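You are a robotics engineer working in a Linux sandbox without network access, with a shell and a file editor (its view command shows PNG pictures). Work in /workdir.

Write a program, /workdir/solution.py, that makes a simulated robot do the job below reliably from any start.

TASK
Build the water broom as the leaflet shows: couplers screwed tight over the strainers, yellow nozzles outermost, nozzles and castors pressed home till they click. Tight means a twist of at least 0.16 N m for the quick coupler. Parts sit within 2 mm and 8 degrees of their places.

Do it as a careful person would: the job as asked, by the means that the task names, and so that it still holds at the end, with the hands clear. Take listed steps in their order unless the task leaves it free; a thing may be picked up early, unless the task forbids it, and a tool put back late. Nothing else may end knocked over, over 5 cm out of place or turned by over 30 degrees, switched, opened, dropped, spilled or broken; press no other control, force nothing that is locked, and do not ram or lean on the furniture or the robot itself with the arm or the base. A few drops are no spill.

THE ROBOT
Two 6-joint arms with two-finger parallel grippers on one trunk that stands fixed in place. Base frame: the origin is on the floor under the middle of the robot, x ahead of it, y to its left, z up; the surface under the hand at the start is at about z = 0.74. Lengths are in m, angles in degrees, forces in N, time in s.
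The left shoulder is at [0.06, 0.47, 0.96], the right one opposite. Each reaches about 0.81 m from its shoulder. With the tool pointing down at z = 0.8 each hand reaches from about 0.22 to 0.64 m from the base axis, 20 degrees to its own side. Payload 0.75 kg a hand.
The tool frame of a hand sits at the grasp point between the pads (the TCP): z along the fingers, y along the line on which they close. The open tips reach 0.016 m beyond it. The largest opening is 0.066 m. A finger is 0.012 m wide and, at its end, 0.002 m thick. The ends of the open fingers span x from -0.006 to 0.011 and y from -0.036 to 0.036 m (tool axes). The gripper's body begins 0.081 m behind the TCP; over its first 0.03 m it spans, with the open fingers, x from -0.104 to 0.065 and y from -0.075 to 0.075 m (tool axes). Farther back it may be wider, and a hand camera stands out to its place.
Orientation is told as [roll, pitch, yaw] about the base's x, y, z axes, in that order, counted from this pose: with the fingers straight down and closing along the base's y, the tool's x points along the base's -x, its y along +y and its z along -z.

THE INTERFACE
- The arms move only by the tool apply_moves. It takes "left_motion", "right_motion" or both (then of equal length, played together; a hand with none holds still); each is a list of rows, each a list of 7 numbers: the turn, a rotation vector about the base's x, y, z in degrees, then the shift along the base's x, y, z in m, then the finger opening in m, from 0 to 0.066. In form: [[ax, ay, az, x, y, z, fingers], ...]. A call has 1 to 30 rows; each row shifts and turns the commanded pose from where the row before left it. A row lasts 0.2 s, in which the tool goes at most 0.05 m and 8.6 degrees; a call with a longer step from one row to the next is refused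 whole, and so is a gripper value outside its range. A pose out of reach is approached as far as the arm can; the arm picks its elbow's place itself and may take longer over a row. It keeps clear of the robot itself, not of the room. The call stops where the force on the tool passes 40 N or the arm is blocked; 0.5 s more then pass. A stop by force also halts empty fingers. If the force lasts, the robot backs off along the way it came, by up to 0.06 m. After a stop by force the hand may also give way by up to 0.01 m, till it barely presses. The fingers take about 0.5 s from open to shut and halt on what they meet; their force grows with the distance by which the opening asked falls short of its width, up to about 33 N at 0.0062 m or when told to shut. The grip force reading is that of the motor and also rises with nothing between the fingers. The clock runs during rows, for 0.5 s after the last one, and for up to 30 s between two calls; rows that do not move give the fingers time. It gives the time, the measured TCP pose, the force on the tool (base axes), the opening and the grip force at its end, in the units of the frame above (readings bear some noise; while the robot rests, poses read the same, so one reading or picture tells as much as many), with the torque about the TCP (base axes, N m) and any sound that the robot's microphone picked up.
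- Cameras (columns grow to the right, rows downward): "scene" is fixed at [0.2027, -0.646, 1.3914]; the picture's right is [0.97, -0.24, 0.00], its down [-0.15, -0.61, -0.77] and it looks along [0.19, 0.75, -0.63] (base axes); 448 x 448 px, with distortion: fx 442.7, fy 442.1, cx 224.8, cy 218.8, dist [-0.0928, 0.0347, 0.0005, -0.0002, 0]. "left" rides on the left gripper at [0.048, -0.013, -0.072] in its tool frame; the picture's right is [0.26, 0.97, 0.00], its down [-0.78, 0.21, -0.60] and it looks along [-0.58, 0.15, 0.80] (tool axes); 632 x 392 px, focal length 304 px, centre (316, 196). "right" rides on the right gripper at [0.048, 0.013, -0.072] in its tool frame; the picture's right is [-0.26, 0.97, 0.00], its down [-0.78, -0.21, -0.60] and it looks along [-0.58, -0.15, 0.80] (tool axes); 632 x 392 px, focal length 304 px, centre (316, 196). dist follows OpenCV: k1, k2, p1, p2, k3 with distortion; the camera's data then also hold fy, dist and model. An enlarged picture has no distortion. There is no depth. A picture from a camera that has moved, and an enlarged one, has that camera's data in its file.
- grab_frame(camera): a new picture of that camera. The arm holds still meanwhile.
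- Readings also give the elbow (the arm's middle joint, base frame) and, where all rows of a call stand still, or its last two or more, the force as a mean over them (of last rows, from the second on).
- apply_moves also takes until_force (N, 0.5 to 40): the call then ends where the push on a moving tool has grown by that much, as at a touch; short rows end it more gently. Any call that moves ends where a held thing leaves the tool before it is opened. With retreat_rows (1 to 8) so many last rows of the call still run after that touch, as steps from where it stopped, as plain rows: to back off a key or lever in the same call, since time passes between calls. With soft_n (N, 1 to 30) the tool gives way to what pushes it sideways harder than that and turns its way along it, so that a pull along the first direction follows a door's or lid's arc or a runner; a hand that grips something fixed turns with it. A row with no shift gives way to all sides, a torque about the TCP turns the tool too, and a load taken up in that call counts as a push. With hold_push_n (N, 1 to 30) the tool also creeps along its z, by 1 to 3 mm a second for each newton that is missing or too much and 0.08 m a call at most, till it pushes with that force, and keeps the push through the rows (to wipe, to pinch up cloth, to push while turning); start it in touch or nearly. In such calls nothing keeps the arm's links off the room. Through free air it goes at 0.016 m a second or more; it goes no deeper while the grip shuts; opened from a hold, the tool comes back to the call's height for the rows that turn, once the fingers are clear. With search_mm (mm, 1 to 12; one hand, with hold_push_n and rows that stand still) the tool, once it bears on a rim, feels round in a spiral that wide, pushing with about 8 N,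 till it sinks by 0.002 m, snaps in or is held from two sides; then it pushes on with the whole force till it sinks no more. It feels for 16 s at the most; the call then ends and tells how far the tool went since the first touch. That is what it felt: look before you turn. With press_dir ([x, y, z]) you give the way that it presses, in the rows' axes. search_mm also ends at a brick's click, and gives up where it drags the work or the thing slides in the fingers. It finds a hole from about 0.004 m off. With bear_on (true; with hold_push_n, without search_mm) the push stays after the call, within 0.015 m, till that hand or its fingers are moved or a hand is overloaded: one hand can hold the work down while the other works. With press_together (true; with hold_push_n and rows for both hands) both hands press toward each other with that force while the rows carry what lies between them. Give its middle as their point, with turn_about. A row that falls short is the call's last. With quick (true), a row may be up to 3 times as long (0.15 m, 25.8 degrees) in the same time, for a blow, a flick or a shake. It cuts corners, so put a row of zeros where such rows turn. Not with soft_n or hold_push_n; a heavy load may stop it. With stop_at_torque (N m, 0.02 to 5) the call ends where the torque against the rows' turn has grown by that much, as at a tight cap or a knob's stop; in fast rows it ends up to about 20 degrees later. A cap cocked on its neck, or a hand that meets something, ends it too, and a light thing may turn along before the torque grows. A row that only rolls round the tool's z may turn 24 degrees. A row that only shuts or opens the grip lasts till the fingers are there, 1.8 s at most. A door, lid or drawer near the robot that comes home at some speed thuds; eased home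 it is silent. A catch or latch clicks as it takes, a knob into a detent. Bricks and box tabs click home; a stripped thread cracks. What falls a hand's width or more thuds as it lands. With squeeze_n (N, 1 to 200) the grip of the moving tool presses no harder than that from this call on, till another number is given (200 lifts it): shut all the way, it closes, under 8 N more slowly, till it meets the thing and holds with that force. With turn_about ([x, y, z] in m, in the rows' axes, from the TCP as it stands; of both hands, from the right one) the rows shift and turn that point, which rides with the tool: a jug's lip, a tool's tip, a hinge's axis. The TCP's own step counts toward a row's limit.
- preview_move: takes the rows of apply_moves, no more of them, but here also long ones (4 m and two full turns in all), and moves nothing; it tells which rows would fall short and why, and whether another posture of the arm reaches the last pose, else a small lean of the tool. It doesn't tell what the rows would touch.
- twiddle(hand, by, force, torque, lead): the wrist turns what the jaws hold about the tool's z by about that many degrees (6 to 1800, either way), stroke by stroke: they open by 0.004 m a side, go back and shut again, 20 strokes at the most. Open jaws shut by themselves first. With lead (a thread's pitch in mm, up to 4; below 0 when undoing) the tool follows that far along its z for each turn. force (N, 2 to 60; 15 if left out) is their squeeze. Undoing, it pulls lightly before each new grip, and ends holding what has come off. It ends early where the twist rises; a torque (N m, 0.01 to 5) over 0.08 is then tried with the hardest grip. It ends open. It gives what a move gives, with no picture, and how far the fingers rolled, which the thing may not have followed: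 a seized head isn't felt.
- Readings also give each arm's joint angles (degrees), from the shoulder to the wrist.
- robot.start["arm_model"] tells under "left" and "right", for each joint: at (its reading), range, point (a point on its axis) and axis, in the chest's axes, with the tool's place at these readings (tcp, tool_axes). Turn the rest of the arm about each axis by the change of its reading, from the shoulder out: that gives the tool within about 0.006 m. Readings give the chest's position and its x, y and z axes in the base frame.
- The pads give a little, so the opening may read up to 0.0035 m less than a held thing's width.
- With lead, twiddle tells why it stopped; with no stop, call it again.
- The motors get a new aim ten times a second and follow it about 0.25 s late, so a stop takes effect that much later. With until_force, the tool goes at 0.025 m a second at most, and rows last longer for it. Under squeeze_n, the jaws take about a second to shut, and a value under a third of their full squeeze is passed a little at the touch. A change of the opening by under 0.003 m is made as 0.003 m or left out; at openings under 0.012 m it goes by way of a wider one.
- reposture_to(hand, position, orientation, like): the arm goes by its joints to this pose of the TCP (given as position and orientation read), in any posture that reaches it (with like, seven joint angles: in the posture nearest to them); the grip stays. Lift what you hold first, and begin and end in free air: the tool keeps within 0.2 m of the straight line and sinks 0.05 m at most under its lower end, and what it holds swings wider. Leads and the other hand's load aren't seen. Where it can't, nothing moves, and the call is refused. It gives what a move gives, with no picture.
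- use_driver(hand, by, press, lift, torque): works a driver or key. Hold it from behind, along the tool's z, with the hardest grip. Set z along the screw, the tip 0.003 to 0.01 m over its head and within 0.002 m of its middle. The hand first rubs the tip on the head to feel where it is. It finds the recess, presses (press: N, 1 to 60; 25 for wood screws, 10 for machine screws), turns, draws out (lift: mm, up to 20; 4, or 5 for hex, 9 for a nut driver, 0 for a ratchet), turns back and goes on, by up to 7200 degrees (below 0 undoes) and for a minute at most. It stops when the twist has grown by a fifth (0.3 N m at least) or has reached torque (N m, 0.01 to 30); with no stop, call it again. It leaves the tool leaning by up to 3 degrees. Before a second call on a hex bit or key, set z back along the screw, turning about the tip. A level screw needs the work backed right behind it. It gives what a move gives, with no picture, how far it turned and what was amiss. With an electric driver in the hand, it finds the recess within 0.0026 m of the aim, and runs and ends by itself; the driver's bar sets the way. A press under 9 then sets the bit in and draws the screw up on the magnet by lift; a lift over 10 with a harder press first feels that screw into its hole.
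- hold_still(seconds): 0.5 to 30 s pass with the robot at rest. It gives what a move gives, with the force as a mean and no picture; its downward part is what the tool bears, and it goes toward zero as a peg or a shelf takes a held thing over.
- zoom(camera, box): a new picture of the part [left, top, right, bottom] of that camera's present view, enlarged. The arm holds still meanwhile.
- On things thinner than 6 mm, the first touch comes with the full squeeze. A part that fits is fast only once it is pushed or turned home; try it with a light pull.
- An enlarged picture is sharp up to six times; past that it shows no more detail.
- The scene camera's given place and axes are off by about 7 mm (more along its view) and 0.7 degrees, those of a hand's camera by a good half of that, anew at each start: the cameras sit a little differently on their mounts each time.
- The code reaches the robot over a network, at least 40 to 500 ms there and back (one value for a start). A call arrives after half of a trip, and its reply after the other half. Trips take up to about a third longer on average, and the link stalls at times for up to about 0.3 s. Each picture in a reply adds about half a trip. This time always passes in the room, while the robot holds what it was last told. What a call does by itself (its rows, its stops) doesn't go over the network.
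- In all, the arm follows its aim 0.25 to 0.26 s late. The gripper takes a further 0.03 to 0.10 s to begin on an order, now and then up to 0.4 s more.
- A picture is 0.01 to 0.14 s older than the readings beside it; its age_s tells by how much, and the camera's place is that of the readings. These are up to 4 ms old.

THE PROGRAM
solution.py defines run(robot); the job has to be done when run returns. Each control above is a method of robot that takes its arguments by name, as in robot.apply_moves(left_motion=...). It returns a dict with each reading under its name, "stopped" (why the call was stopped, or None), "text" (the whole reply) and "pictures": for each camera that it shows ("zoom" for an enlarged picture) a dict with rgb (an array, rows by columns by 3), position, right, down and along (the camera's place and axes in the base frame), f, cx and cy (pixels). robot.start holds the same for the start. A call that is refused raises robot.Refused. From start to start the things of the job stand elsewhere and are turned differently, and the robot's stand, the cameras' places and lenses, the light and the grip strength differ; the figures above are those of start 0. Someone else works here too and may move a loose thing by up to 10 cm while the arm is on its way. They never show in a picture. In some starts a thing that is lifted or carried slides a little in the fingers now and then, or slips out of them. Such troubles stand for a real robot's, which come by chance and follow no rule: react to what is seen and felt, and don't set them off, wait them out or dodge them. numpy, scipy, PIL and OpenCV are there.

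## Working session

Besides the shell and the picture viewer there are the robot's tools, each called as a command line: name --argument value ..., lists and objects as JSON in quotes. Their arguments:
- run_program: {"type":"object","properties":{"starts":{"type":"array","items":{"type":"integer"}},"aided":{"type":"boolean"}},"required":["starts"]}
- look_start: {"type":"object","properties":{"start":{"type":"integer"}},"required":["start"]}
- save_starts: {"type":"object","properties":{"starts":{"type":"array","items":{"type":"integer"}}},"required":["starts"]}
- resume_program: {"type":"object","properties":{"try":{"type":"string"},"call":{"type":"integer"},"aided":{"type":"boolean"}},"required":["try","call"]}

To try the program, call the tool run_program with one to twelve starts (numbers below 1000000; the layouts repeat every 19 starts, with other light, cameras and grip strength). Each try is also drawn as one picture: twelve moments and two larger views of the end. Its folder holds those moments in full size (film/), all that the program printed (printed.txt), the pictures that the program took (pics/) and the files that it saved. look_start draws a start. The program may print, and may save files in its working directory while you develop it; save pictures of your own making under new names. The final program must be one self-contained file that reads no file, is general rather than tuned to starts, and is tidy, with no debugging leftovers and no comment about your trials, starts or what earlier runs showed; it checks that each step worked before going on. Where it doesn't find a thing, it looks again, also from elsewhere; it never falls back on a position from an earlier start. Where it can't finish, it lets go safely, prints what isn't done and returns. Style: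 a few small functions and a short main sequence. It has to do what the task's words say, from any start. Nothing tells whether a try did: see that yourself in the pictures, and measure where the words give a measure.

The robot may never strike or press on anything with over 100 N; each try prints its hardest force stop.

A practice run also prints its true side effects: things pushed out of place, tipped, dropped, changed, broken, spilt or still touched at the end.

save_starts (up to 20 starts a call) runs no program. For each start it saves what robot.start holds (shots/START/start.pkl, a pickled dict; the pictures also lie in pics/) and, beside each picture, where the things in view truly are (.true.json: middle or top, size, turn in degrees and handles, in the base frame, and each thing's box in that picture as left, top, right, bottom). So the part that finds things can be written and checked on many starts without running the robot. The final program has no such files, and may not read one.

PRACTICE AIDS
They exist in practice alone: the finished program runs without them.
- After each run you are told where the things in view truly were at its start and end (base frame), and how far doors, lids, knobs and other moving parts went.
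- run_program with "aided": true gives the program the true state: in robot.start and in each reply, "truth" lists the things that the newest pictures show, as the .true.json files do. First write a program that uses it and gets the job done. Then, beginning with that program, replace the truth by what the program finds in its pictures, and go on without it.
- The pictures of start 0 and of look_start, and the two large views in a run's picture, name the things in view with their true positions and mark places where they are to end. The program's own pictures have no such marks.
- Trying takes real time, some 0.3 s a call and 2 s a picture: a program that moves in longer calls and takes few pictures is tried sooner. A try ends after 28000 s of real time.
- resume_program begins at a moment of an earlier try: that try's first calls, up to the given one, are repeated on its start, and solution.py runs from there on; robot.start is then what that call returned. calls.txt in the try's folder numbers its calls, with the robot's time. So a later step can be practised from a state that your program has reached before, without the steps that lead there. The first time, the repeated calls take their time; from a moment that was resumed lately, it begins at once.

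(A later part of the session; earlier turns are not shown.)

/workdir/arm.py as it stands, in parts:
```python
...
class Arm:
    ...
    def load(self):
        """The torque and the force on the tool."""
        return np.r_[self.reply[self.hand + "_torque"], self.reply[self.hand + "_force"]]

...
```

```bash
cd /workdir && for s in 0 8; do grep -n -A200 'checkpoint 16' runs/041_start$s/say.txt | cut -c1-190 | head -70; done
```

```text
130:[176 329] checkpoint 16
131-[176 329] skew 179.5
132-[178 340]   go right [ -25.6 -147.2  133.9] miss [ 0.8 -0.9  0.7  2.4  4.5 10.1] q [ 42.3  44.1  74.7 -35.   41.   62.7]
133-[180 340]   look castor 1.08 [ 0.2 -0.3  0.2 -0.1  0.1 -0.1] at [  -0.1 -149.9   46.4] [-0.1 -0.  10. ] bench True 0.83 576 1 [ 0.2 -0.5  0.1  0.1 -0.1 -0.4]
134-[183 345]   width 36.7 want 38.0
135-[184 347]    TEXT heard: pop
136-[184 347]   swivel 22 w 37.1 twist -0.04 [ 5.   3.5 -0.5] [ 0.4  0.4 -0.2  2.2  0.6 -0.6]
137-[185 348]   swivel 45 w 37.1 twist 0.02 [-1.5 -1.7  1.8] [ 1.1  1.  -0.1  1.7  0.8  0.9]
138-[186 349]   swivel 67 w 37.1 twist -0.03 [-2.9 -1.4  1.5] [ 0.8  1.8 -0.   1.3  0.7  1.6]
139-[187 350]   swivel 90 w 37.1 twist -0.09 [-5.2 -1.4  1.6] [ 0.8  2.6 -0.4  1.5  0.4  1.6]
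140-[190 353]   look castor 1.1 [-0.1  0.5 85.7 -0.4 -0.5  0.9] at [  -0.5 -150.4   47.4] [ 0.1  0.  10. ] bench True 0.71 997 1 [-0.2  1.  -0.4  0.4  1.4  0. ]
141-[190 353] skew 93.6
142-[191 359]   go right [ -26.1 -148.8  128.8] miss [ 3.4 -0.5  0.1 -1.5  2.2 -7.1] q [ 43.4  45.2  70.4 -36.7  47.7  65.1]
143-[193 359]   look castor 1.02 [ 0.3 -1.4 -0.3 -0.1  0.4  0.8] at [  -0.6 -150.    48.1] [-0.2 -0.  10. ] bench True 0.76 403 1 [ 0.3 -1.  -0.2 -1.3 -0.4 -0.5]
144-[198 368]   width 21.8 want 22.8
145-[199 369]   swivel 23 w 21.8 twist -0.04 [2.6 2.2 0.5] [ 0.7  0.4 -0.2  2.9  0.3  0.8]
146-[200 370]   swivel 47 w 21.8 twist -0.02 [-4.7 -2.4  4.2] [ 0.8  1.2 -0.3  1.7  0.9  0.9]
147-[201 372]   swivel 70 w 21.8 twist -0.07 [-3.3 -1.4  2.4] [ 1.2  1.8 -0.2  0.9  1.3  1.5]
148-[202 373]   swivel 94 w 21.8 twist -0.1 [-4.6 -0.4  0.5] [ 0.5  2.4 -0.1  0.9  1.5  1.9]
149-[205 375]   look castor 0.84 [-0.8  1.  92.9  0.2 -0.5 -0.6] at [  -0.4 -150.4   47.5] [ 0.1  0.  10. ] bench True 0.72 1019 1 [-0.2  1.2 -0.1  1.2  1.1 -0.1]
150-[205 375] skew 1.0
151-[205 375] skew 178.6
152-[207 385]   go left [ -0.6 175.6 127.9] miss [-0.3 -1.3 -0.1  3.1 -1.8 11.5] q [-22.4  53.1  59.6 -33.   59.4  84.1]
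153-[209 385]   look castor 0.93 [-0.8  0.1 -0.9  0.2  0.3  0.8] at [  0.2 150.3  47.3] [ 0.   0.1 10. ] bench True 0.77 1065 1 [ 0.  -0.2  0.2  0.2 -0.1  0.5]
154-[212 390]   width 21.8 want 22.8
155-[213 392]    TEXT heard: pop
156-[213 392]   swivel 23 w 22.2 twist -0.07 [ 4.1 -1.8  0. ] [ 0.3 -0.3 -0.3  0.5 -0.4  0.2]
157-[214 393]   swivel 45 w 22.2 twist 0.0 [ 3.6 -3.6 -0.7] [ 1.4 -0.2 -0.  -0.  -0.9 -0.2]
158-[215 394]   swivel 68 w 22.2 twist -0.02 [-0.3  0.2  0. ] [ 1.9  0.1 -0.2 -0.  -0.9  0.6]
159-[216 395]   swivel 91 w 22.2 twist -0.07 [-0.9  1.7 -0.2] [ 2.4  0.4 -0.6  0.2 -0.8  0.7]
160-[219 398]   look castor 1.04 [ 1.2  0.9 89.7 -0.6  0.9  0.7] at [ -0.3 151.2  48. ] [ 0.1 -0.  10. ] bench False 0.61 561 12 [ 0.3 -1.  -0.1 -1.2 -1.4 -1.3]
161-[219 398] skew 89.8
162-[220 405]   go left [ -3.4 176.8 135.4] miss [ 0.8 -2.7  0.2  0.2  1.8 -3.2] q [-22.1  52.8  56.1 -33.4  64.6  83.2]
163-[222 405]   look castor 1.03 [ 0.2 -0.  -0.1  0.1  0.2 -0. ] at [ -0.3 151.3  47.9] [ 0.1 -0.1 10. ] bench True 0.83 1014 1 [0.  0.  0.1 0.5 0.2 0.2]
164-[225 410]   width 36.3 want 38.0
165-[226 412]   swivel 22 w 36.3 twist 0.0 [ 3.2 -1.  -0.9] [ 0.7 -0.3 -0.1  1.  -1.4  0.3]
166-[227 413]   swivel 45 w 36.3 twist -0.03 [ 3.6 -2.2  0.3] [ 1.3 -0.1 -0.1  0.7 -1.7  0.2]
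167-[228 414]   swivel 67 w 36.3 twist -0.05 [-3.3  2.2  2.3] [ 1.6 -0.1 -0.1  0.1 -1.4  0.3]
168-[229 415]   swivel 90 w 36.3 twist -0.09 [-2.6  2.5  1.3] [ 2.1  0.5 -0.1  0.8 -2.2  0.6]
169-[232 418]   look castor 1.07 [ 0.9  0.1 90.4 -0.3  0.  -0.4] at [ -0.6 151.4  47.5] [ 0.2 -0.  10. ] bench False 0.55 480 12 [-1.8 -0.9 -1.7  0.1  2.8 -1.9]
170-[232 418] skew -0.5
171-[233 424] END 0 423.6 cpu 59.749500023
126:[155 320] checkpoint 16
127-[155 320] skew 175.8
128-[156 326]   go left [-20.  151.5 137.1] miss [-0.1 -0.3 -0.8  2.  -2.1  1.9] q [-25.9  33.1  88.2  21.5  38.  -42.6]
129-[158 326]   look castor 1.06 [ 0.  -0.3 -1.4 -0.4 -0.1  0.3] at [ -0.4 149.9  46.8] [-0.1 -0.  10. ] bench True 0.81 583 1 [-0.1 -0.4 -0.1 -0.6 -0.3 -0.1]
130-[161 334]   width 36.6 want 38.0
131-[162 335]    TEXT heard: pop
132-[162 335]   swivel -22 w 36.9 twist 0.04 [ 3.1 -0.7  0.6] [-0.4  0.3  0.1  1.2 -0.  -1.3]
133-[163 336]   swivel -44 w 36.9 twist 0.01 [-2.1  1.2 -0.5] [-0.9  0.8 -0.1  0.9  0.9 -0.8]
134-[164 338]   swivel -66 w 36.9 twist 0.04 [-3.8  1.5  1.1] [-1.4  1.1  0.1  1.3  1.   0.5]
135-[165 339]   swivel -89 w 36.9 twist 0.04 [-4.5  0.8  1.3] [-1.3  1.9 -0.   2.1  1.3  0.7]
136-[168 342]   look castor 1.04 [  0.5   0.6 -86.8   0.4   1.    1.2] at [  0.  150.9  48. ] [-0.  -0.1 10. ] bench True 0.73 945 1 [ 0.4  0.1  0.3 -0.1  1.  -0.2]
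137-[168 342] skew -96.0
138-[169 349]   go left [-19.7 148.8 132.6] miss [-2.8 -1.3 -0.1  0.1 -0.6 -3.2] q [-27.3  34.8  85.1  23.9  42.3 -45.2]
139-[171 349]   look castor 1.0 [-0.5 -1.2 -0.1 -0.8 -0.7  0.9] at [ -0.7 150.2  49. ] [-0.2  0.  10. ] bench True 0.69 541 12 [-0.4 -0.7 -0.4 -2.2  0.4  0.4]
140-[175 359]   width 21.9 want 22.8
141-[176 360]   swivel -24 w 21.9 twist -0.0 [ 3.2 -1.5  1.5] [-0.4  0.1  0.   0.2  0.4  0.3]
142-[177 362]   swivel -48 w 21.9 twist 0.07 [-3.   1.5  1.7] [-1.1  0.7  0.  -0.2  1.5  0.6]
143-[178 363]   swivel -72 w 21.9 twist 0.05 [-3.  1.  2.] [-1.   1.1  0.2  0.2  1.4  0.6]
144-[179 364]   swivel -96 w 21.9 twist 0.08 [-2.3  0.1  2.2] [-1.3  1.5  0.2  0.6  2.   0.6]
145-[182 367]   look castor 0.95 [  0.9   0.7 -93.4   1.1   0.6  -0.6] at [  0.4 150.8  48.3] [ 0.  0. 10.] bench True 0.7 988 12 [ 0.7  0.5  0.5  1.9 -0.9 -0.4]
146-[182 367] skew -2.5
147-[182 367] skew -180.0
148-[184 380]   go right [  -0.  -183.8  121.1] miss [ 1.  -1.6 -0.5  5.6  2.3 14.9] q [ 31.7  67.   40.5  44.1  57.8 -78.6]
149-[186 380]   look castor 0.95 [ 0.5  0.3 -1.  -0.2 -0.5  0.4] at [  -0.2 -150.5   46.9] [ 0.1 -0.1 10. ] bench True 0.81 980 1 [ 0.1 -0.3 -0.4  0.5 -2.8 -1.3]
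150-[191 390]   width 22.0 want 22.8
151-[192 391]    TEXT heard: pop
152-[192 391]   swivel -22 w 22.1 twist 0.04 [ 5.   4.5 -0.5] [-0.3 -0.5  0.5  0.3  0.4  0.4]
153-[193 393]   swivel -45 w 22.1 twist -0.01 [ 5.   4.5 -0.6] [-1.  -0.1  0.1  1.   1.   0.5]
154-[194 394]   swivel -67 w 22.0 twist 0.09 [-1.2 -2.7  2.2] [-1.4 -0.7 -0.1  0.5 -0.   2.5]
155-[195 396]   swivel -89 w 22.0 twist 0.09 [-2.8 -4.8  1.4] [-2.4 -0.2  0.1  0.9  1.   2.5]
156-[198 399]   look castor 1.04 [ -1.5   1.3 -85.4  -0.9  -0.2  -0.2] at [  -1.2 -150.7   46.8] [ 0.2 -0.  10. ] bench False 0.55 397 12 [ 0.2 -1.4 -0.6 -1.6  0.8 -0.4]
157-[198 399] skew -93.6
158-[199 407]   go right [   4.4 -191.9  116.8] miss [-0.5 -3.3 -0.5 -1.  -1.6 -6.8] q [ 27.1  71.   38.6  65.5  64.2 -94.6]
159-[201 407]   look castor 0.93 [-0.5 -0.9  0.1  0.6 -0.4 -0.1] at [  -0.5 -151.    46.6] [ 0.1  0.  10. ] bench True 0.8 490 1 [ 0.4  0.1 -0.2 -0.5  0.8 -1.8]
160-[205 417]   width 36.6 want 38.0
161-[206 418]   swivel -23 w 36.6 twist 0.0 [ 3.4  4.5 -1.1] [-0.4 -0.5  0.2  0.2  0.9  0.5]
162-[207 420]   swivel -47 w 36.6 twist 0.01 [ 4.9  6.8 -2.8] [-1.  -0.7  0.3 -0.5  1.9  1.1]
163-[208 421]    TEXT right hand out of reach, approached as far as the arm can: row 2 (row 2: joint 6 at its end (1 is at the shoul
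164-[208 421]   swivel -70 w 36.6 twist 0.05 [ 5.4  5.5 -2.3] [-1.  -0.1 21.3  1.7 -0.2  1.1]
165-[209 422]    TEXT right hand out of reach, approached as far as the arm can: row 1 (row 1: joint 6 at its end (1 is at the shoul
166-[209 422]   swivel -94 w 36.6 twist 0.01 [ 6.5  5.2 -2.7] [-1.   0.1 44.7  3.3 -2.5  1.1]
167-[212 426]   look castor 1.06 [  0.   -0.1 -56.9  -0.1   0.7  -0.1] at [  -0.6 -150.3   46.6] [ 0.1 -0.  10. ] bench False 0.61 782 12 [-0.4  0.1  0.2  0.8  0.9  0.1]
168-[212 426] skew -36.8
169-[213 433]   go right [ -25.9 -173.   127.2] miss [ 1.9  0.7 -0.4 -1.9  1.4 -2.8] q [ 46.8  51.2  66.2 -27.   20.   29.1]
170-[215 433]   look castor 0.99 [-0.5 -0.4 -0.2  0.2 -0.4  0. ] at [  -0.4 -150.7   46.6] [-0.   0.1 10. ] bench True 0.74 806 1 [ 0.3 -1.4  0.4 -1.3 -0.4 -1.4]
171-[219 442]   width 36.5 want 38.0
172-[220 444]   swivel -9 w 36.5 twist 0.02 [-3.7 -4.5  2.7] [-0.1 -0.2  0.  -0.2  0.4  0. ]
173-[221 445]   swivel -18 w 36.5 twist 0.03 [-3.8 -4.   2.1] [-0.1 -0.3  0.2 -0.5  0.6  0.4]
174-[222 446]   swivel -27 w 36.5 twist 0.04 [-3.7 -4.3  2.2] [-0.6 -0.8  0.1 -0.4  1.2  0.5]
175-[223 448]   swivel -37 w 36.5 twist 0.06 [-4.9 -6.4  2.9] [-1.1 -0.7  0.2  0.6  2.   0.7]
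176-[226 451]   look castor 1.02 [  0.4   0.2 -37.4   0.8   0.5  -0.4] at [   0.4 -150.3   46.2] [ 0. -0. 10.] bench False 0.51 334 12 [-0.7 -0.4  1.6 -2.2 -0.3  0.3]
177-[226 451] skew 0.8
178-[227 458] END 0 457.7 cpu 64.129722597
```

```bash
cd /workdir && cat runs/0*/say.txt | grep 'TEXT heard' | sed 's/.*heard: //' | sort | uniq -c | sort -rn; grep -l 'heard: .*pop' runs/*/say.txt; cat > t50.py <<'E'
import pickle,sys,glob,numpy as np
np.set_printoptions(precision=1,suppress=True,linewidth=200)
for d in sorted(glob.glob('runs/040_start*')):
    f=open(d+'/log.pk','rb'); L=[]
    while True:
        try: n,k,r,dt=pickle.load(f)
        except EOFError: break
        r.pop('pictures',None); L.append((n,k,r))
    for i,(n,k,r) in enumerate(L):
        if 'snap' in str(r.get('heard')):
            h='left' if 'left_motion' in k else 'right'
            r2=L[i+1][2]
            print(d[5:],r['n'],h,np.array(r[h+'_force']),np.array(r[h+'_torque'])*100,'->',np.array(r2[h+'_force']),np.array(r2[h+'_torque'])*100,(np.array(r2[h+'_position'])-r[h+'_position'])*1e3,np.array(r2[h+'_orientation'])-r[h+'_orientation'],r2.get('heard'))
E
python3 t50.py
```

```text
    181 snap
      8 pop
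      4 thud
      1 thud, thud
runs/031_start45/say.txt
runs/031_start51/say.txt
runs/033_start60/say.txt
runs/040_start78/say.txt
runs/041_start0/say.txt
runs/041_start8/say.txt
040_start77 585 left [ 0.7 -0.3 13.5] [ -4. -15.  -1.] -> [-4.8  5.4  6.7] [10. 13.  4.] [ 0.7 -0.4 -0.2] [ 0.4  0.1 -0.5] None
040_start77 618 right [-1.5 -1.6 15.9] [ 18. -27.   3.] -> [-7.2 -5.7  7.4] [-10.  12.  -3.] [0.2 0.2 0.1] [-0.8 -0.1  0.9] None
040_start77 669 left [ 1.9 -1.  12.7] [-14.  -8.   6.] -> [-0.3 -0.1  5. ] [ 8.  1. -9.] [ 0.  -0.1 -0.2] [ 0.   0.1 -0.1] None
040_start77 716 left [-2.1  1.2 12.1] [ -6. -17. -10.] -> [-1.  -0.9  2.7] [-15.  -2.   1.] [-0.2 -0.2  0. ] [ 0.2  0.  -0.2] None
040_start77 812 right [-5.  -3.6 18. ] [ 24. -19.  13.] -> [-1.  -1.3  5.2] [ 35. -19.  -3.] [-0.1 -0.1  0.3] [-0.2  0.3  0.2] None
040_start77 863 left [-1.3  1.1 17.6] [-21.  11. -18.] -> [-3.4 -0.2  6.6] [-39.  28. -27.] [ 0.  -0.5  0. ] [ 0.6 -0.3 -0.3] None
040_start78 574 left [ 1.2 -0.9 12.5] [-10. -20.  -4.] -> [-1.5  0.8  4.9] [-8. 13. -3.] [-0.1  0.2  0.1] [ 1.2 -0.3 -0.9] None
040_start78 608 left [ 2.5 -2.6 13.2] [-10. -12.  -3.] -> [-7.6  6.4  6.7] [2. 5. 2.] [ 0.2 -0.5  0.3] [ 0.4 -0.1  0.1] None
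040_start78 647 right [ 1.5  3.1 14.3] [ 15. -18.   0.] -> [-1.3 -2.7  6.9] [ 1. -1. -4.] [ 0.3  0.1 -0.5] [-0.3  0.3  0.2] None
040_start78 693 left [ 0.9 -2.3 12.6] [-16. -27.  17.] -> [-1.9  2.1  6.9] [ 16. -17.   0.] [ 0.  -0.1  0.4] [-0.6 -0.1  0.6] None
040_start78 799 right [-0.8 -1.2 26.4] [28. -4.  4.] -> [-2.4 -0.4 10. ] [12. 10.  5.] [-0.2  0.8  0.8] [-1.4 -0.8  1.1] pop
040_start78 834 left [-0.6  0.9 15.2] [-16. -33. -21.] -> [-1.9 -0.5  2.2] [-28.  23. -15.] [-0.5  0.9  0.1] [ 0.4 -0.7 -0.1] None
040_start83 585 right [ 2.   3.1 13.2] [ 10. -13.   3.] -> [-2.8 -1.4  5. ] [ 8. -5. -3.] [-0.1  0.2  0.1] [ 0.4  0.3 -0.5] None
040_start83 632 left [ 2.4 -1.5 11.9] [-16. -26.   5.] -> [ 0.4 -1.2  2.8] [-9.  5. -9.] [-0.1 -0.3 -0.4] [ 0.8 -0.2 -0.8] None
040_start83 685 left [ 1.6 -0.1 13. ] [-14. -16.   4.] -> [-2.1  0.9  3.8] [  5. -16.   6.] [0. 0. 0.] [-0.5  0.   0.4] None
040_start83 733 right [ 0.7  1.1 13.5] [  5. -13.  -1.] -> [3.4 1.6 2.7] [-10. -17.  -7.] [-0.1  0.   0.1] [0.1 0.1 0. ] None
040_start83 818 right [-3.7 -2.5 17.2] [1. 9. 0.] -> [1.3 1.  3.8] [45. 15. 25.] [-0.3  0.   0.2] [-0.5 -0.4  0.1] None
040_start83 865 left [-0.2 -0.9 17.1] [ -8. -17.   4.] -> [-1.5  1.2  6.1] [-31.   5.  -9.] [-0.1 -0.2 -0.1] [ 0.4 -0.2 -0.3] None
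040_start84 592 left [-0.8 -0.6 15.6] [-1.  0. -5.] -> [-2.3  1.9  8.7] [ 7. 11.  5.] [ 0.  -0.1  0.1] [ 0.5 -0.2 -0.8] None
040_start84 639 left [ 4.3 -3.3 12.1] [-20. -13.   0.] -> [ 1.4 -2.1  1.6] [  4. -21.   9.] [-0.2  0.2  0.1] [-0.9 -0.4  0.8] None
040_start84 673 left [ 2.1 -1.6 11.8] [-16. -16.   7.] -> [-0.6  0.7  4.8] [ 11. -13.   0.] [0.1 0.1 0.1] [-0.4 -0.1  0.3] None
040_start84 718 left [ 0.8  1.1 13.4] [ -2. -11.  -9.] -> [-2.8 -0.2  5.9] [-6. 19. -1.] [ 0.5 -0.1  0. ] [ 0.5 -0.3 -0.6] None
040_start84 793 left [-0.8  1.1 20.4] [-1. -8.  8.] -> [-2.7  3.6  6. ] [-31.  14.  -8.] [-0.1  0.1  0.2] [ 0.6 -0.4 -0.4] None
040_start84 842 left [-1.7  0.7 17.9] [-23.  -3. -10.] -> [-0.9  2.1  2.9] [-55.  24. -44.] [-0.2  0.   0.2] [ 0.7 -0.6 -0.4] None
040_start85 641 left [-2.   0.9 11.1] [ -7. -11.   3.] -> [-1.2  2.9  4.7] [18. -5.  7.] [0.2 0.  0. ] [-0.9 -0.3  0.6] None
040_start85 672 left [ 1.4 -0.5 12.7] [-14. -22.   4.] -> [ 0.7 -0.4  3.1] [  5. -21.   9.] [-0.1  0.1  0. ] [-0.4 -0.2  0.3] None
040_start85 719 left [ 1.7 -2.  11.7] [ -5. -21.  -5.] -> [-2.1  1.8  7.5] [ 4. -1. 11.] [ 0.  -0.2 -0.2] [ 0.3  0.1 -0.5] None
040_start85 770 left [ 1.  -0.8 12.4] [ -7. -12.   2.] -> [-0.6 -0.3  5.3] [ 7. 10.  7.] [ 0.  -0.2  0. ] [ 0.3 -0.2 -0.4] None
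040_start85 853 right [ 0.9  1.5 17.2] [  8.   0. -11.] -> [-0.1 -0.9  3.6] [34. 21. 22.] [-0.2  0.2  0. ] [ 0.  -0.1 -0.1] None
040_start85 886 left [-1.6  1.  17.5] [-15. -21.   6.] -> [-3.3  0.6  4.9] [-14.  17. -14.] [ 0.3 -0.3 -0.1] [ 0.6 -0.6 -0.3] None
040_start87 571 right [ 0.6  1.2 13.4] [ 13. -18.  -3.] -> [-2.5 -3.2  5.7] [-11.  -5.  -3.] [ 0.2  0.3 -0.2] [ 0.  -0.1  0.2] None
040_start87 605 right [-4.1 -4.2 26.4] [-3. -7. -1.] -> [-1.7 -3.3  5.4] [-18.  -6.   0.] [-0.4 -0.5  0.1] [ 1.4 -0.7 -0.5] None
040_start87 653 left [ 3.  -2.5 12.5] [ -6. -24.  -7.] -> [ 1.1 -2.1  2.3] [-8. 12. -6.] [ 0.  -0.2  0. ] [ 0.9 -0.3 -1. ] None
040_start87 702 right [ 1.   0.2 14.6] [ 5. -7. -1.] -> [-3.1 -1.3  6.8] [-12.  13.   2.] [ 0.   0.3 -0.2] [-0.2  0.   0.2] None
040_start87 779 right [-2.4 -1.6 18.9] [ 14. -18.  13.] -> [-3.7 -2.5  7.9] [ 27. -15.   6.] [-0.2  0.3 -0.1] [-0.1  0.2  0.1] None
040_start87 816 left [-1.7  2.  19.6] [-3. -7. -6.] -> [-0.4  0.2  3.6] [-39.  13. -12.] [-0.4 -0.2 -0.1] [ 1.6 -0.7 -0.9] None
040_start89 657 right [-3.  -3.7 25.2] [ 19. -13.   2.] -> [-2.5 -3.9  8.9] [ -5. -18. -13.] [ 0.  -0.1  0.1] [ 0.9  0.  -0.6] None
040_start89 690 left [ 2.8 -2.  10.3] [-19. -24.   3.] -> [-3.7  2.4  5.5] [-6.  2. -3.] [-0.2 -0.3 -0.5] [ 0.9 -0.1 -1. ] None
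040_start89 739 left [ 0.6  0.2 14.4] [-13.  -8. -13.] -> [ 1.2 -0.7  3.5] [-27.   5. -13.] [-0.5 -0.1  0.3] [ 1.6 -0.1 -1.4] None
040_start89 790 right [-2.1 -1.9 22.5] [ -2. -16.   5.] -> [-2.1 -0.6  6.9] [28. 11.  9.] [-0.6  0.3  0.1] [-1.5 -0.9  1. ] None
040_start89 866 right [-1.8 -0.5 19. ] [ 2.  7. 10.] -> [-1.1 -0.4  4.4] [37. 18. 11.] [-0.2  0.2  0.1] [-0.8 -0.5  0.7] None
040_start89 915 left [-2.2  2.5 17. ] [-28.   2. -28.] -> [-1.3 -0.4  3.6] [-15.  23.  -2.] [-0.3 -0.2  0.1] [ 0.5 -0.6 -0.4] None
040_start91 643 right [ 1.   1.4 15.5] [10. -5.  4.] -> [-9.  -7.7  6.9] [-10.  22.  10.] [0.4 0.3 0.2] [-0.1 -0.1 -0.2] None
040_start91 693 right [ 1.1  1.6 13.3] [15. -9.  9.] -> [-4.8 -4.4  5.8] [-16.   5. -10.] [0.7 0.4 0. ] [ 0.5 -0.3  0. ] None
040_start91 750 right [-0.7  0.2 13.8] [  8. -12.   0.] -> [-2.6 -1.7  3.7] [-6.  9.  4.] [0.1 0.1 0.1] [ 0.4 -0.2 -0.4] None
040_start91 797 right [ 3.   1.9 13. ] [11. -6.  0.] -> [-3.  -2.5  5.1] [-4.  2.  8.] [0.1 0.2 0.2] [ 0.3  0.2 -0.3] None
040_start91 891 right [-4.7 -1.9 21.6] [ 5. -6.  7.] -> [-1.3 -0.7  5.9] [32. 12. -3.] [-0.3  0.   0.3] [-0.7 -0.3  0.3] None
040_start91 943 left [-1.6  1.9 18.9] [-10.   0.  -1.] -> [-0.5  0.1  6. ] [-32.  20. -10.] [-0.2  0.   0.1] [ 0.7 -0.1 -0.4] None
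040_start92 576 right [-1.9 -0.8 23.8] [  6. -19.  -3.] -> [-6.  -7.1 11.3] [2. 6. 7.] [0.  0.2 0.3] [-0.9  0.1  0.5] None
040_start92 625 left [-0.4  1.2 15.1] [-15. -15.   0.] -> [-3.8  4.2  5. ] [-15.  -7.  -5.] [-0.2 -0.4 -0.1] [ 0.8  0.4 -0.6] None
040_start92 655 left [ 1.9 -1.  12.9] [ -6. -15.  -6.] -> [ 2.2 -1.4  0.6] [-12.   4. -11.] [-0.5 -0.2 -0.1] [ 1.1 -0.4 -1.2] None
040_start92 686 right [ 2.7  2.9 11.7] [ 10. -25.   9.] -> [-1.5 -1.2  4.7] [15.  3.  8.] [0.  0.1 0.1] [-0.9 -0.3  0.9] None
040_start92 801 right [ 0.6 -0.6 18.2] [ 21. -13.   7.] -> [-1.5  0.7  3.1] [35.  3. 11.] [-0.2 -0.1  0.2] [-0.6 -0.4  0.5] None
040_start92 848 left [-3.4  1.4 17.5] [-12. -14.  -2.] -> [-0.5  1.   3.8] [-45.   0. -19.] [-0.9 -0.1  0.1] [ 0.6 -0.1 -0.2] None
040_start93 578 right [-0.1  0.8 13.8] [ 11. -10.  -9.] -> [ 1.3 -0.4  2. ] [-15. -22. -12.] [-0.2 -0.2  0.2] [ 1.2 -0.2 -0.8] None
040_start93 621 right [-1.8 -0.3 16.8] [ 10. -16.   1.] -> [-1.8 -1.7  7.4] [  8. -14.  -3.] [-0.1  0.   0.5] [-0.4  0.1  0.4] None
040_start93 672 right [ 2.7  3.4 11.5] [ 24. -19.  -2.] -> [-3.7 -2.3  6.2] [-7. 13. 10.] [0.5 1.  0.2] [-0.5 -0.3  0.1] None
040_start93 703 left [ 0.2 -1.8 11.5] [-24. -11.   1.] -> [ 1.5 -0.5  1.3] [ 11. -10.  12.] [-0.7 -0.4  0.2] [-0.2 -0.3 -0.1] None
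040_start93 803 right [-1.3 -0.4 18.2] [11.  4.  0.] -> [-0.6  0.1  4. ] [47. 18. 15.] [-0.5 -0.3  0.3] [-0.7 -0.4  0.4] None
040_start93 854 left [ 0.9 -1.2 14.6] [-19. -13.  -1.] -> [-0.9 -0.3  5.4] [-29.  13.  -5.] [-0.2  0.3  0.2] [ 0.2 -0.4 -0.2] None
040_start94 576 right [-0.1 -1.3 10.8] [ 15. -17.   6.] -> [-0.9 -0.7  3.8] [ 6. -4.  3.] [-0.1  0.   0. ] [-0.5 -0.1  0.5] None
040_start94 625 right [-1.5 -0.9 15.1] [12. -4. -5.] -> [-1.5 -2.2  5.2] [-4. -2.  0.] [ 0.  -0.1  0.2] [ 0.4  0.  -0.4] None
040_start94 658 right [ 0.6  0.9 15.3] [10. -3.  2.] -> [ -9.7 -10.2   9.7] [-3. 10.  7.] [0.2 0.1 0.1] [-0.4 -0.1  0. ] None
040_start94 706 right [ 0.9  1.7 12.9] [ 19. -12.   1.] -> [ 0.4 -0.5  1.8] [-12. -13. -11.] [-0.3 -0.2  0.1] [ 0.3 -0.4  0. ] None
040_start94 801 right [-0.9 -1.5 19.1] [ 21. -10.   8.] -> [-4.7 -2.1  6.1] [35.  9. 17.] [ 0.  -0.3  0.1] [-0.6 -0.4  0.3] None
```

```bash
cd /workdir && for f in runs/031_start45 runs/031_start51 runs/033_start60; do echo == $f; grep -B14 -A10 'heard: .*pop' $f/say.txt | cut -c1-170; done; sed -n 525,546p runs/040_start78/say.txt | cut -c1-170
```

```text
== runs/031_start45
[707 1877]   inhand 1.12 [ 0.9 -0.5  0.3 -1.6  0.3  0. ] w 20.8 bench False 0.9 50 1 [-0.   0.   0.  -0.2 -0.   0.1]
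[708 1885]   go right [  -8.6 -150.5   99.5] miss [ 1.1  0.5 -0.6 -0.6 -0.3  2.3] q [ 43.6  48.6  86.  -90.   34.8 122.7]
[710 1885]   inhand 1.15 [-1.2 -0.6 -1.  -0.8 -0.3  0.8] w 20.8 bench True 0.8 454 1 [-0.3 -0.6 -0.3  0.2 -0.6 -0.4]
[710 1885]   foot [ 2.4 -0.4 17.3] lean 2.6 [-1.4 -1.5 -0.4]
[712 1890]   aligned [ 0.   1.5 -0.7 -0.4  0.3 -0.8]
[714 1896]    TEXT the right tool went since the first touch: [-0.0013, -0.0004, -0.0163]
[714 1896]    TEXT stopped in row 10 (right hand): it sank and bears again, or is held from two sides; the commanded pose is now 
[716 1896]   inhand 1.15 [-0.3  0.1  0.   0.2  0.2 -0.2] w 20.8 bench True 0.71 589 1 [ 0.4 -0.2 -0.2  0.3 -0.3 -0.2]
[716 1896]   foot [  1.5  -0.5 -17.3] lean 2.6 [-0.4  0.4  2.4]
[717 1900]   push 8 [-2.7 -1.   9.3] [ 0.2  0.2  0.2 -0.5 -0.6  1.7] None
[718 1901]   push 15 [-0.4  0.8 13.1] [ 0.4  0.6  0.2 -0.5 -0.8  1.6] None
[719 1903]   push 21 [ 1.7  1.1 15.5] [ 0.3  0.7  0.3 -0.6 -0.9  1.5] None
[720 1904]    TEXT heard: snap
[720 1904]   push 27 [ 3.6  0.2 21. ] [ 0.4  1.2  0.4 -0.4 -1.1  1.1] snap
[721 1906]    TEXT heard: pop
[724 1909]   look castor 1.16 [-0.1 -0.7  0.4  1.8 -0.4  0.6] at [   1.8 -150.4   47.1] [-0.1  0.  10. ] bench True 0.76 1007 1 [ 0.2  0.2  0.9  1.7  0.  -1.6]
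[724 1909] checkpoint 15
[724 1909] move castor [-233.9  121.1   12.8] [ 1. -0.  0.] left tilt 52 direct True merit 2.71
[726 1921]   go left [-226.1  121.1   51.8] miss [-1.3 -0.6  0.3  2.6 -2.4 10.1] q [-41.8  63.1  59.2 -25.2  90.2 -33.9]
[728 1921]   look castor 0.91 [-0.2  1.6 -0.4 -0.4  0.5  0.4] at [-267.8  121.7   13.1] [10.  -0.1 -0.3] bench False 0.8 117 1 [ 0.2  0.4  0.3 -1.4  0.2  1.8]
[730 1927]   settled [ 0.3  0.1 -1.1 -0.1 -0.3  0.6] [ 0.6 -0.5  0.1]
[731 1929]   width 21.1 want 21.8
[734 1930]   inhand 0.81 [-0.4  0.1 -1.2 -0.4 -0.1 -0.5] w 21.1 bench False 0.86 55 1 [-0.1  0.5  0.2 -1.1 -0.   0.8]
[735 1939]   go left [ -6.7 150.  102.2] miss [-1.  -0.   1.4  0.9  1.4  0.7] q [ -44.    48.7   81.5   78.6   34.3 -106.2]
[737 1939]   inhand 1.14 [-0.2  0.1 -0.4 -0.1 -0.1  0.1] w 21.1 bench True 0.85 387 1 [-0.3 -0.9 -0.6 -0.5  0.6 -0.5]
== runs/031_start51
[767 1890]    TEXT stops so far: 1, the hardest at 40 N
[768 1909]    TEXT the left tool went since the first touch: [-0.0008, 0.0005, 0.0001]
[768 1909]    TEXT stops so far: 1, the hardest at 40 N
[769 1910]    TEXT stops so far: 1, the hardest at 40 N
[769 1910]    TEXT stopped in row 2 (left hand): the force on the tool changed by as much as was asked; the commanded pose now li
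[771 1910]   inhand 1.09 [0.2 0.  0.3 0.  0.1 0.1] w 21.1 bench True 0.69 387 12 [ 0.2  0.5  0.6  1.3 -0.5  0.1]
[771 1910]   foot [  1.5   0.7 -17.3] lean 1.8 [ 1.8 -0.3  0.2]
[772 1914]    TEXT stops so far: 1, the hardest at 40 N
[772 1914]   push 8 [-1.1 -0.5  8.8] [-0.1  0.5 -0.2 -0.3  0.3  1.5] None
[773 1916]    TEXT stops so far: 1, the hardest at 40 N
[773 1916]   push 15 [ 2.5  0.2 13.1] [-0.1  1.2 -0.2 -0.3  0.4  1.4] None
[774 1917]    TEXT heard: snap
[774 1917]    TEXT stops so far: 1, the hardest at 40 N
[774 1917]   push 21 [ 3.2 -1.5 15.6] [-0.2  1.6 -0.2 -0.2  0.5  0.2] snap
[775 1918]    TEXT heard: pop
[775 1918]    TEXT stops so far: 1, the hardest at 40 N
[776 1921]    TEXT stops so far: 1, the hardest at 40 N
[778 1921]   look castor 1.15 [-0.4 -1.   2.5  2.2  0.3  0.7] at [  2.2 150.3  47.2] [-0.2  0.1 10. ] bench True 0.74 823 1 [-0.6 -0.4 -1.  -0.6  1.1 -1.8]
[779 1928]    TEXT stops so far: 1, the hardest at 40 N
[779 1928] END 0 1928.1 cpu 156.027745101
== runs/033_start60
[789 1858]   width 21.0 want 21.8
[792 1859]   inhand 1.03 [-0.2 -0.2 -0.   0.2 -0.2  0.1] w 21.0 bench True 0.87 254 1 [ 0.  -0.4  0.  -0.6  0.1 -0.7]
[794 1870]   go left [ -7.5 150.7 101.1] miss [-1.1 -1.1 -2.4 -0.4  1.2 -5.3] q [ -44.9   49.4   85.3   95.2   39.2 -127.2]
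[796 1870]   inhand 1.1 [-0.   0.  -0.  -0.2  0.1  0.3] w 21.2 bench True 0.83 201 1 [ 0.1 -0.8 -0.7  0.7  1.1 -1.5]
[796 1870]   foot [ 2.1  0.8 24.2] lean 1.0 [ 0.9  0.1 -0.9]
[797 1872]   aligned [-0.4 -0.8 -1.7  0.6 -0.9  1.4]
[799 1881]    TEXT the left tool went since the first touch: [0.0019, 0.0004, -0.0174]
[799 1881]    TEXT stopped in row 10 (left hand): it sank and bears again, or is held from two sides; the commanded pose is now t
[801 1881]   inhand 1.12 [-0.   0.  -0.   0.1 -0.  -0.1] w 21.2 bench True 0.7 419 12 [-0.6  0.7  0.6  0.1  0.8  0.6]
[801 1881]   foot [  1.6   0.6 -17.7] lean 1.4 [-2.3  0.4  1.1]
[802 1885]   push 8 [ 0.2 -1.9  5.9] [-0.4  0.6  0.  -0.7  0.1  1.4] None
[803 1886]   push 15 [ 5.3 -1.4 11.8] [-0.4  0.6 -0.1 -0.7  0.1  1. ] None
[804 1888]    TEXT heard: snap
[804 1888]   push 21 [ 4.8 -0.8 17. ] [-0.8  1.3 -0.1 -0.3  0.4  0. ] snap
[805 1889]    TEXT heard: pop
[808 1892]   look castor 1.09 [-0.3 -1.8  1.6  2.7  0.3  0.4] at [  2.7 150.3  46.9] [-0.3  0.1 10. ] bench True 0.72 786 1 [-0.2 -1.3 -1.1  0.1  0.1 -2.1]
[809 1898] END 0 1898.3 cpu 165.431054442
[764 1750]   foot [  1.3  -1.  -33.7] lean 2.2 [ 0.3 -0.8  0.1]
[767 1757]   look spacer 0.97 [-0.2  1.8 -0.  -1.6  1.1  0.8] at [ -0.3 150.1  33.1] [-0.1  0.1 10. ] bench True 0.74 621 1 [-0.8  0.2  0.  -0.5  0.4  0.1]
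[767 1757] checkpoint 14
[767 1757] move castor [-207.6 -114.9   18.7] [ 1.  -0.1  0.2] right tilt 52 direct True merit 2.66
[769 1768]   go right [-209.2 -114.7   56.5] miss [ 1.7 -0.6 -0.2  3.8  4.9  9. ] q [48.6 62.7 53.2 13.9 83.2 48.8]
[771 1768]   look castor 1.01 [-1.4 -0.6 -0.2  1.1  1.  -0.5] at [-238.9 -111.1   10.1] [ 9.6 -0.8  2.6] bench False 0.39 121 12 [ 1.   0.6  0.6 -2.9  4.3  6. ]
[773 1774]   settled [-0.1 -0.5  0.3  1.   0.7 -0.4] [-2.9 -3.   0.5]
[774 1775]   width 21.0 want 21.8
[777 1777]   inhand 1.07 [-0.7 -0.1  0.  -0.6  0.2 -1. ] w 21.0 bench False 0.0 0 1 [ 0. -0. -0. -0.  0.  0.]
[778 1783]   go right [  -5.8 -149.9  101.3] miss [ 0.3  0.  -1.4 -3.  -2.9 -1.2] q [ 49.4  55.5  67.1 -71.1  41.4  98. ]
[780 1783]   inhand 1.12 [0.1 0.  0.1 0.  0.1 0. ] w 21.0 bench True 0.79 329 1 [ 0.2  0.2  0.3  0.8 -0.5 -0.4]
[780 1783]   foot [ 3.8  2.7 21.1] lean 0.2 [-0.7 -0.1 -1.5]
[781 1786]   aligned [ 0.3 -0.2 -0.1 -0.2  0.3 -1. ]
[783 1791]    TEXT the right tool went since the first touch: [0.0005, -0.0001, -0.0165]
[783 1791]    TEXT stopped in row 10 (right hand): it sank and bears again, or is held from two sides; the commanded pose is now 
[785 1791]   inhand 1.1 [-0.1 -0.1 -0.  -0.2 -0.   0.1] w 21.0 bench True 0.8 487 1 [-0.1  0.8 -0.3  0.2 -0.  -0.2]
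[785 1791]   foot [  1.5  -0.3 -18.5] lean 0.6 [-1.8 -0.1  3.1]
[786 1795]   width 21.0 want 21.8
[787 1797]   push 2 [-0.2 -1.4  0.7] [-0.   0.3 -0.1 -0.6 -0.  -1.2] None
[788 1798]   push 4 [-1.1 -1.2  6. ] [-0.1  0.2  0.  -0.7 -0.3 -2. ] None
[789 1800]   push 6 [-0.1 -1.   8.3] [-0.2  0.1  0.  -0.7 -0.4 -2. ] None
[790 1802]   push 8 [-3.7 -1.9 12.2] [-0.3 -0.  -0.1 -0.7 -0.3 -2. ] None
```

```bash
cd /workdir && cat > t51.py <<'E'
import pickle,sys,glob,numpy as np
np.set_printoptions(precision=1,suppress=True,linewidth=200)
f=open('runs/041_start8/log.pk','rb')
while True:
    try: n,k,r,dt=pickle.load(f)
    except EOFError: break
    if n=='start': print([(j['range'],j['at']) for j in r['arm_model']['right']['joints']] if 'joints' in r['arm_model']['right'] else r['arm_model']['right'])
    if 199<=r['n']<=210 and n=='apply_moves': print(r['n'],r['right_joint angles'], np.degrees(r['arms']['right'][1]), [l for l in r['text'].split('\n') if 'reach' in l])
for d in sorted(glob.glob('runs/04*_start*')):
    f=open(d+'/log.pk','rb')
    while True:
        try: n,k,r,dt=pickle.load(f)
        except EOFError: break
        if n!='apply_moves' and r.get('heard'): print(d,n,r['heard'])
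E
python3 t51.py; grep -c 'out of reach' runs/040*/say.txt
```

```text
{'at': [56.31, 36.73, 0.0, 53.88, 0.07, 90.85, 55.88], 'range': [[-175.0, 175.0], [-104.0, 70.0], [0.0, 0.0], [2.0, 178.0], [-175.0, 175.0], [-105.0, 126.0], [-175.0, 175.0]], 'point': [[0.06, -0.47, -0.0481], [0.06, -0.47, 0.0], [0.06, -0.47, 0.0], [0.186, -0.281, 0.2048], [0.2969, -0.1146, 0.2027], [0.3524, -0.0314, 0.2017], [0.3508, -0.0335, 0.097]], 'axis': [[0.0, 0.0, 1.0], [-0.8321, 0.5547, 0.0], [0.0, 0.0, 0.0], [-0.8321, 0.5547, 0.0], [0.5547, 0.832, -0.0106], [-0.832, 0.5547, 0.0013], [-0.0151, -0.0203, -0.9997]], 'slides': [False, False, False, False, False, False, False], 'tcp': [0.3494, -0.0355, 0.002], 'tool_axes': [[-0.9999, -0.0065, 0.0144], [-0.0068, 0.9998, -0.0202], [-0.0143, -0.0203, -0.9997]]}
199 [27.1, 59.8, 0.0, 49.8, 65.4, 64.1, -94.5] [ 57.8  68.9  34.5 -50.   61.9  74.2] []
202 [30.6, 64.5, 0.0, 45.1, 64.5, 59.6, -95.2] [ 27.2  71.   38.4  65.6  64.1 -94.4] []
203 [30.6, 64.5, 0.0, 43.5, 63.7, 59.6, -94.1] [ 30.6  75.6  34.1  64.7  59.6 -95.3] []
204 [30.6, 64.5, 0.0, 44.0, 63.7, 59.7, -93.8] [ 30.6  75.7  32.4  63.8  59.5 -94.1] []
205 [30.5, 64.5, 0.0, 44.3, 64.3, 59.4, -94.2] [ 30.6  75.7  32.8  63.9  59.7 -93.9] []
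206 [35.4, 51.4, 0.0, 71.3, 85.1, 31.6, -106.2] [ 30.5  75.7  33.   64.3  59.5 -94.2] []
207 [43.3, 46.9, 0.0, 80.6, 155.7, 10.5, -161.2] [  35.4   62.6   60.1   85.3   31.6 -106.3] []
208 [44.0, 46.7, 0.0, 80.8, 171.8, 9.8, -175.2] [  43.3   58.1   69.4  156.1   10.6 -161.5] ['right hand out of reach, approached as far as the arm can: row 2 (row 2: joint 6 at its end (1 is at the shoulder); short by 0.001 m and 4.0 degrees)']
209 [44.0, 46.7, 0.0, 80.8, 171.9, 9.8, -175.2] [  44.    57.9   69.7  172.     9.9 -175.3] ['right hand out of reach, approached as far as the arm can: row 1 (row 1: joint 6 at its end (1 is at the shoulder); short by 0.001 m and 8.0 degrees)']
210 [30.6, 51.3, 0.0, 65.6, 71.8, 54.3, -103.5] [  44.    57.9   69.7  172.     9.9 -175.4] []
runs/040_start77/say.txt:0
runs/040_start78/say.txt:0
runs/040_start80/say.txt:4
runs/040_start83/say.txt:0
runs/040_start84/say.txt:1
runs/040_start85/say.txt:0
runs/040_start87/say.txt:0
runs/040_start89/say.txt:0
runs/040_start91/say.txt:1
runs/040_start92/say.txt:0
runs/040_start93/say.txt:4
runs/040_start94/say.txt:0
```

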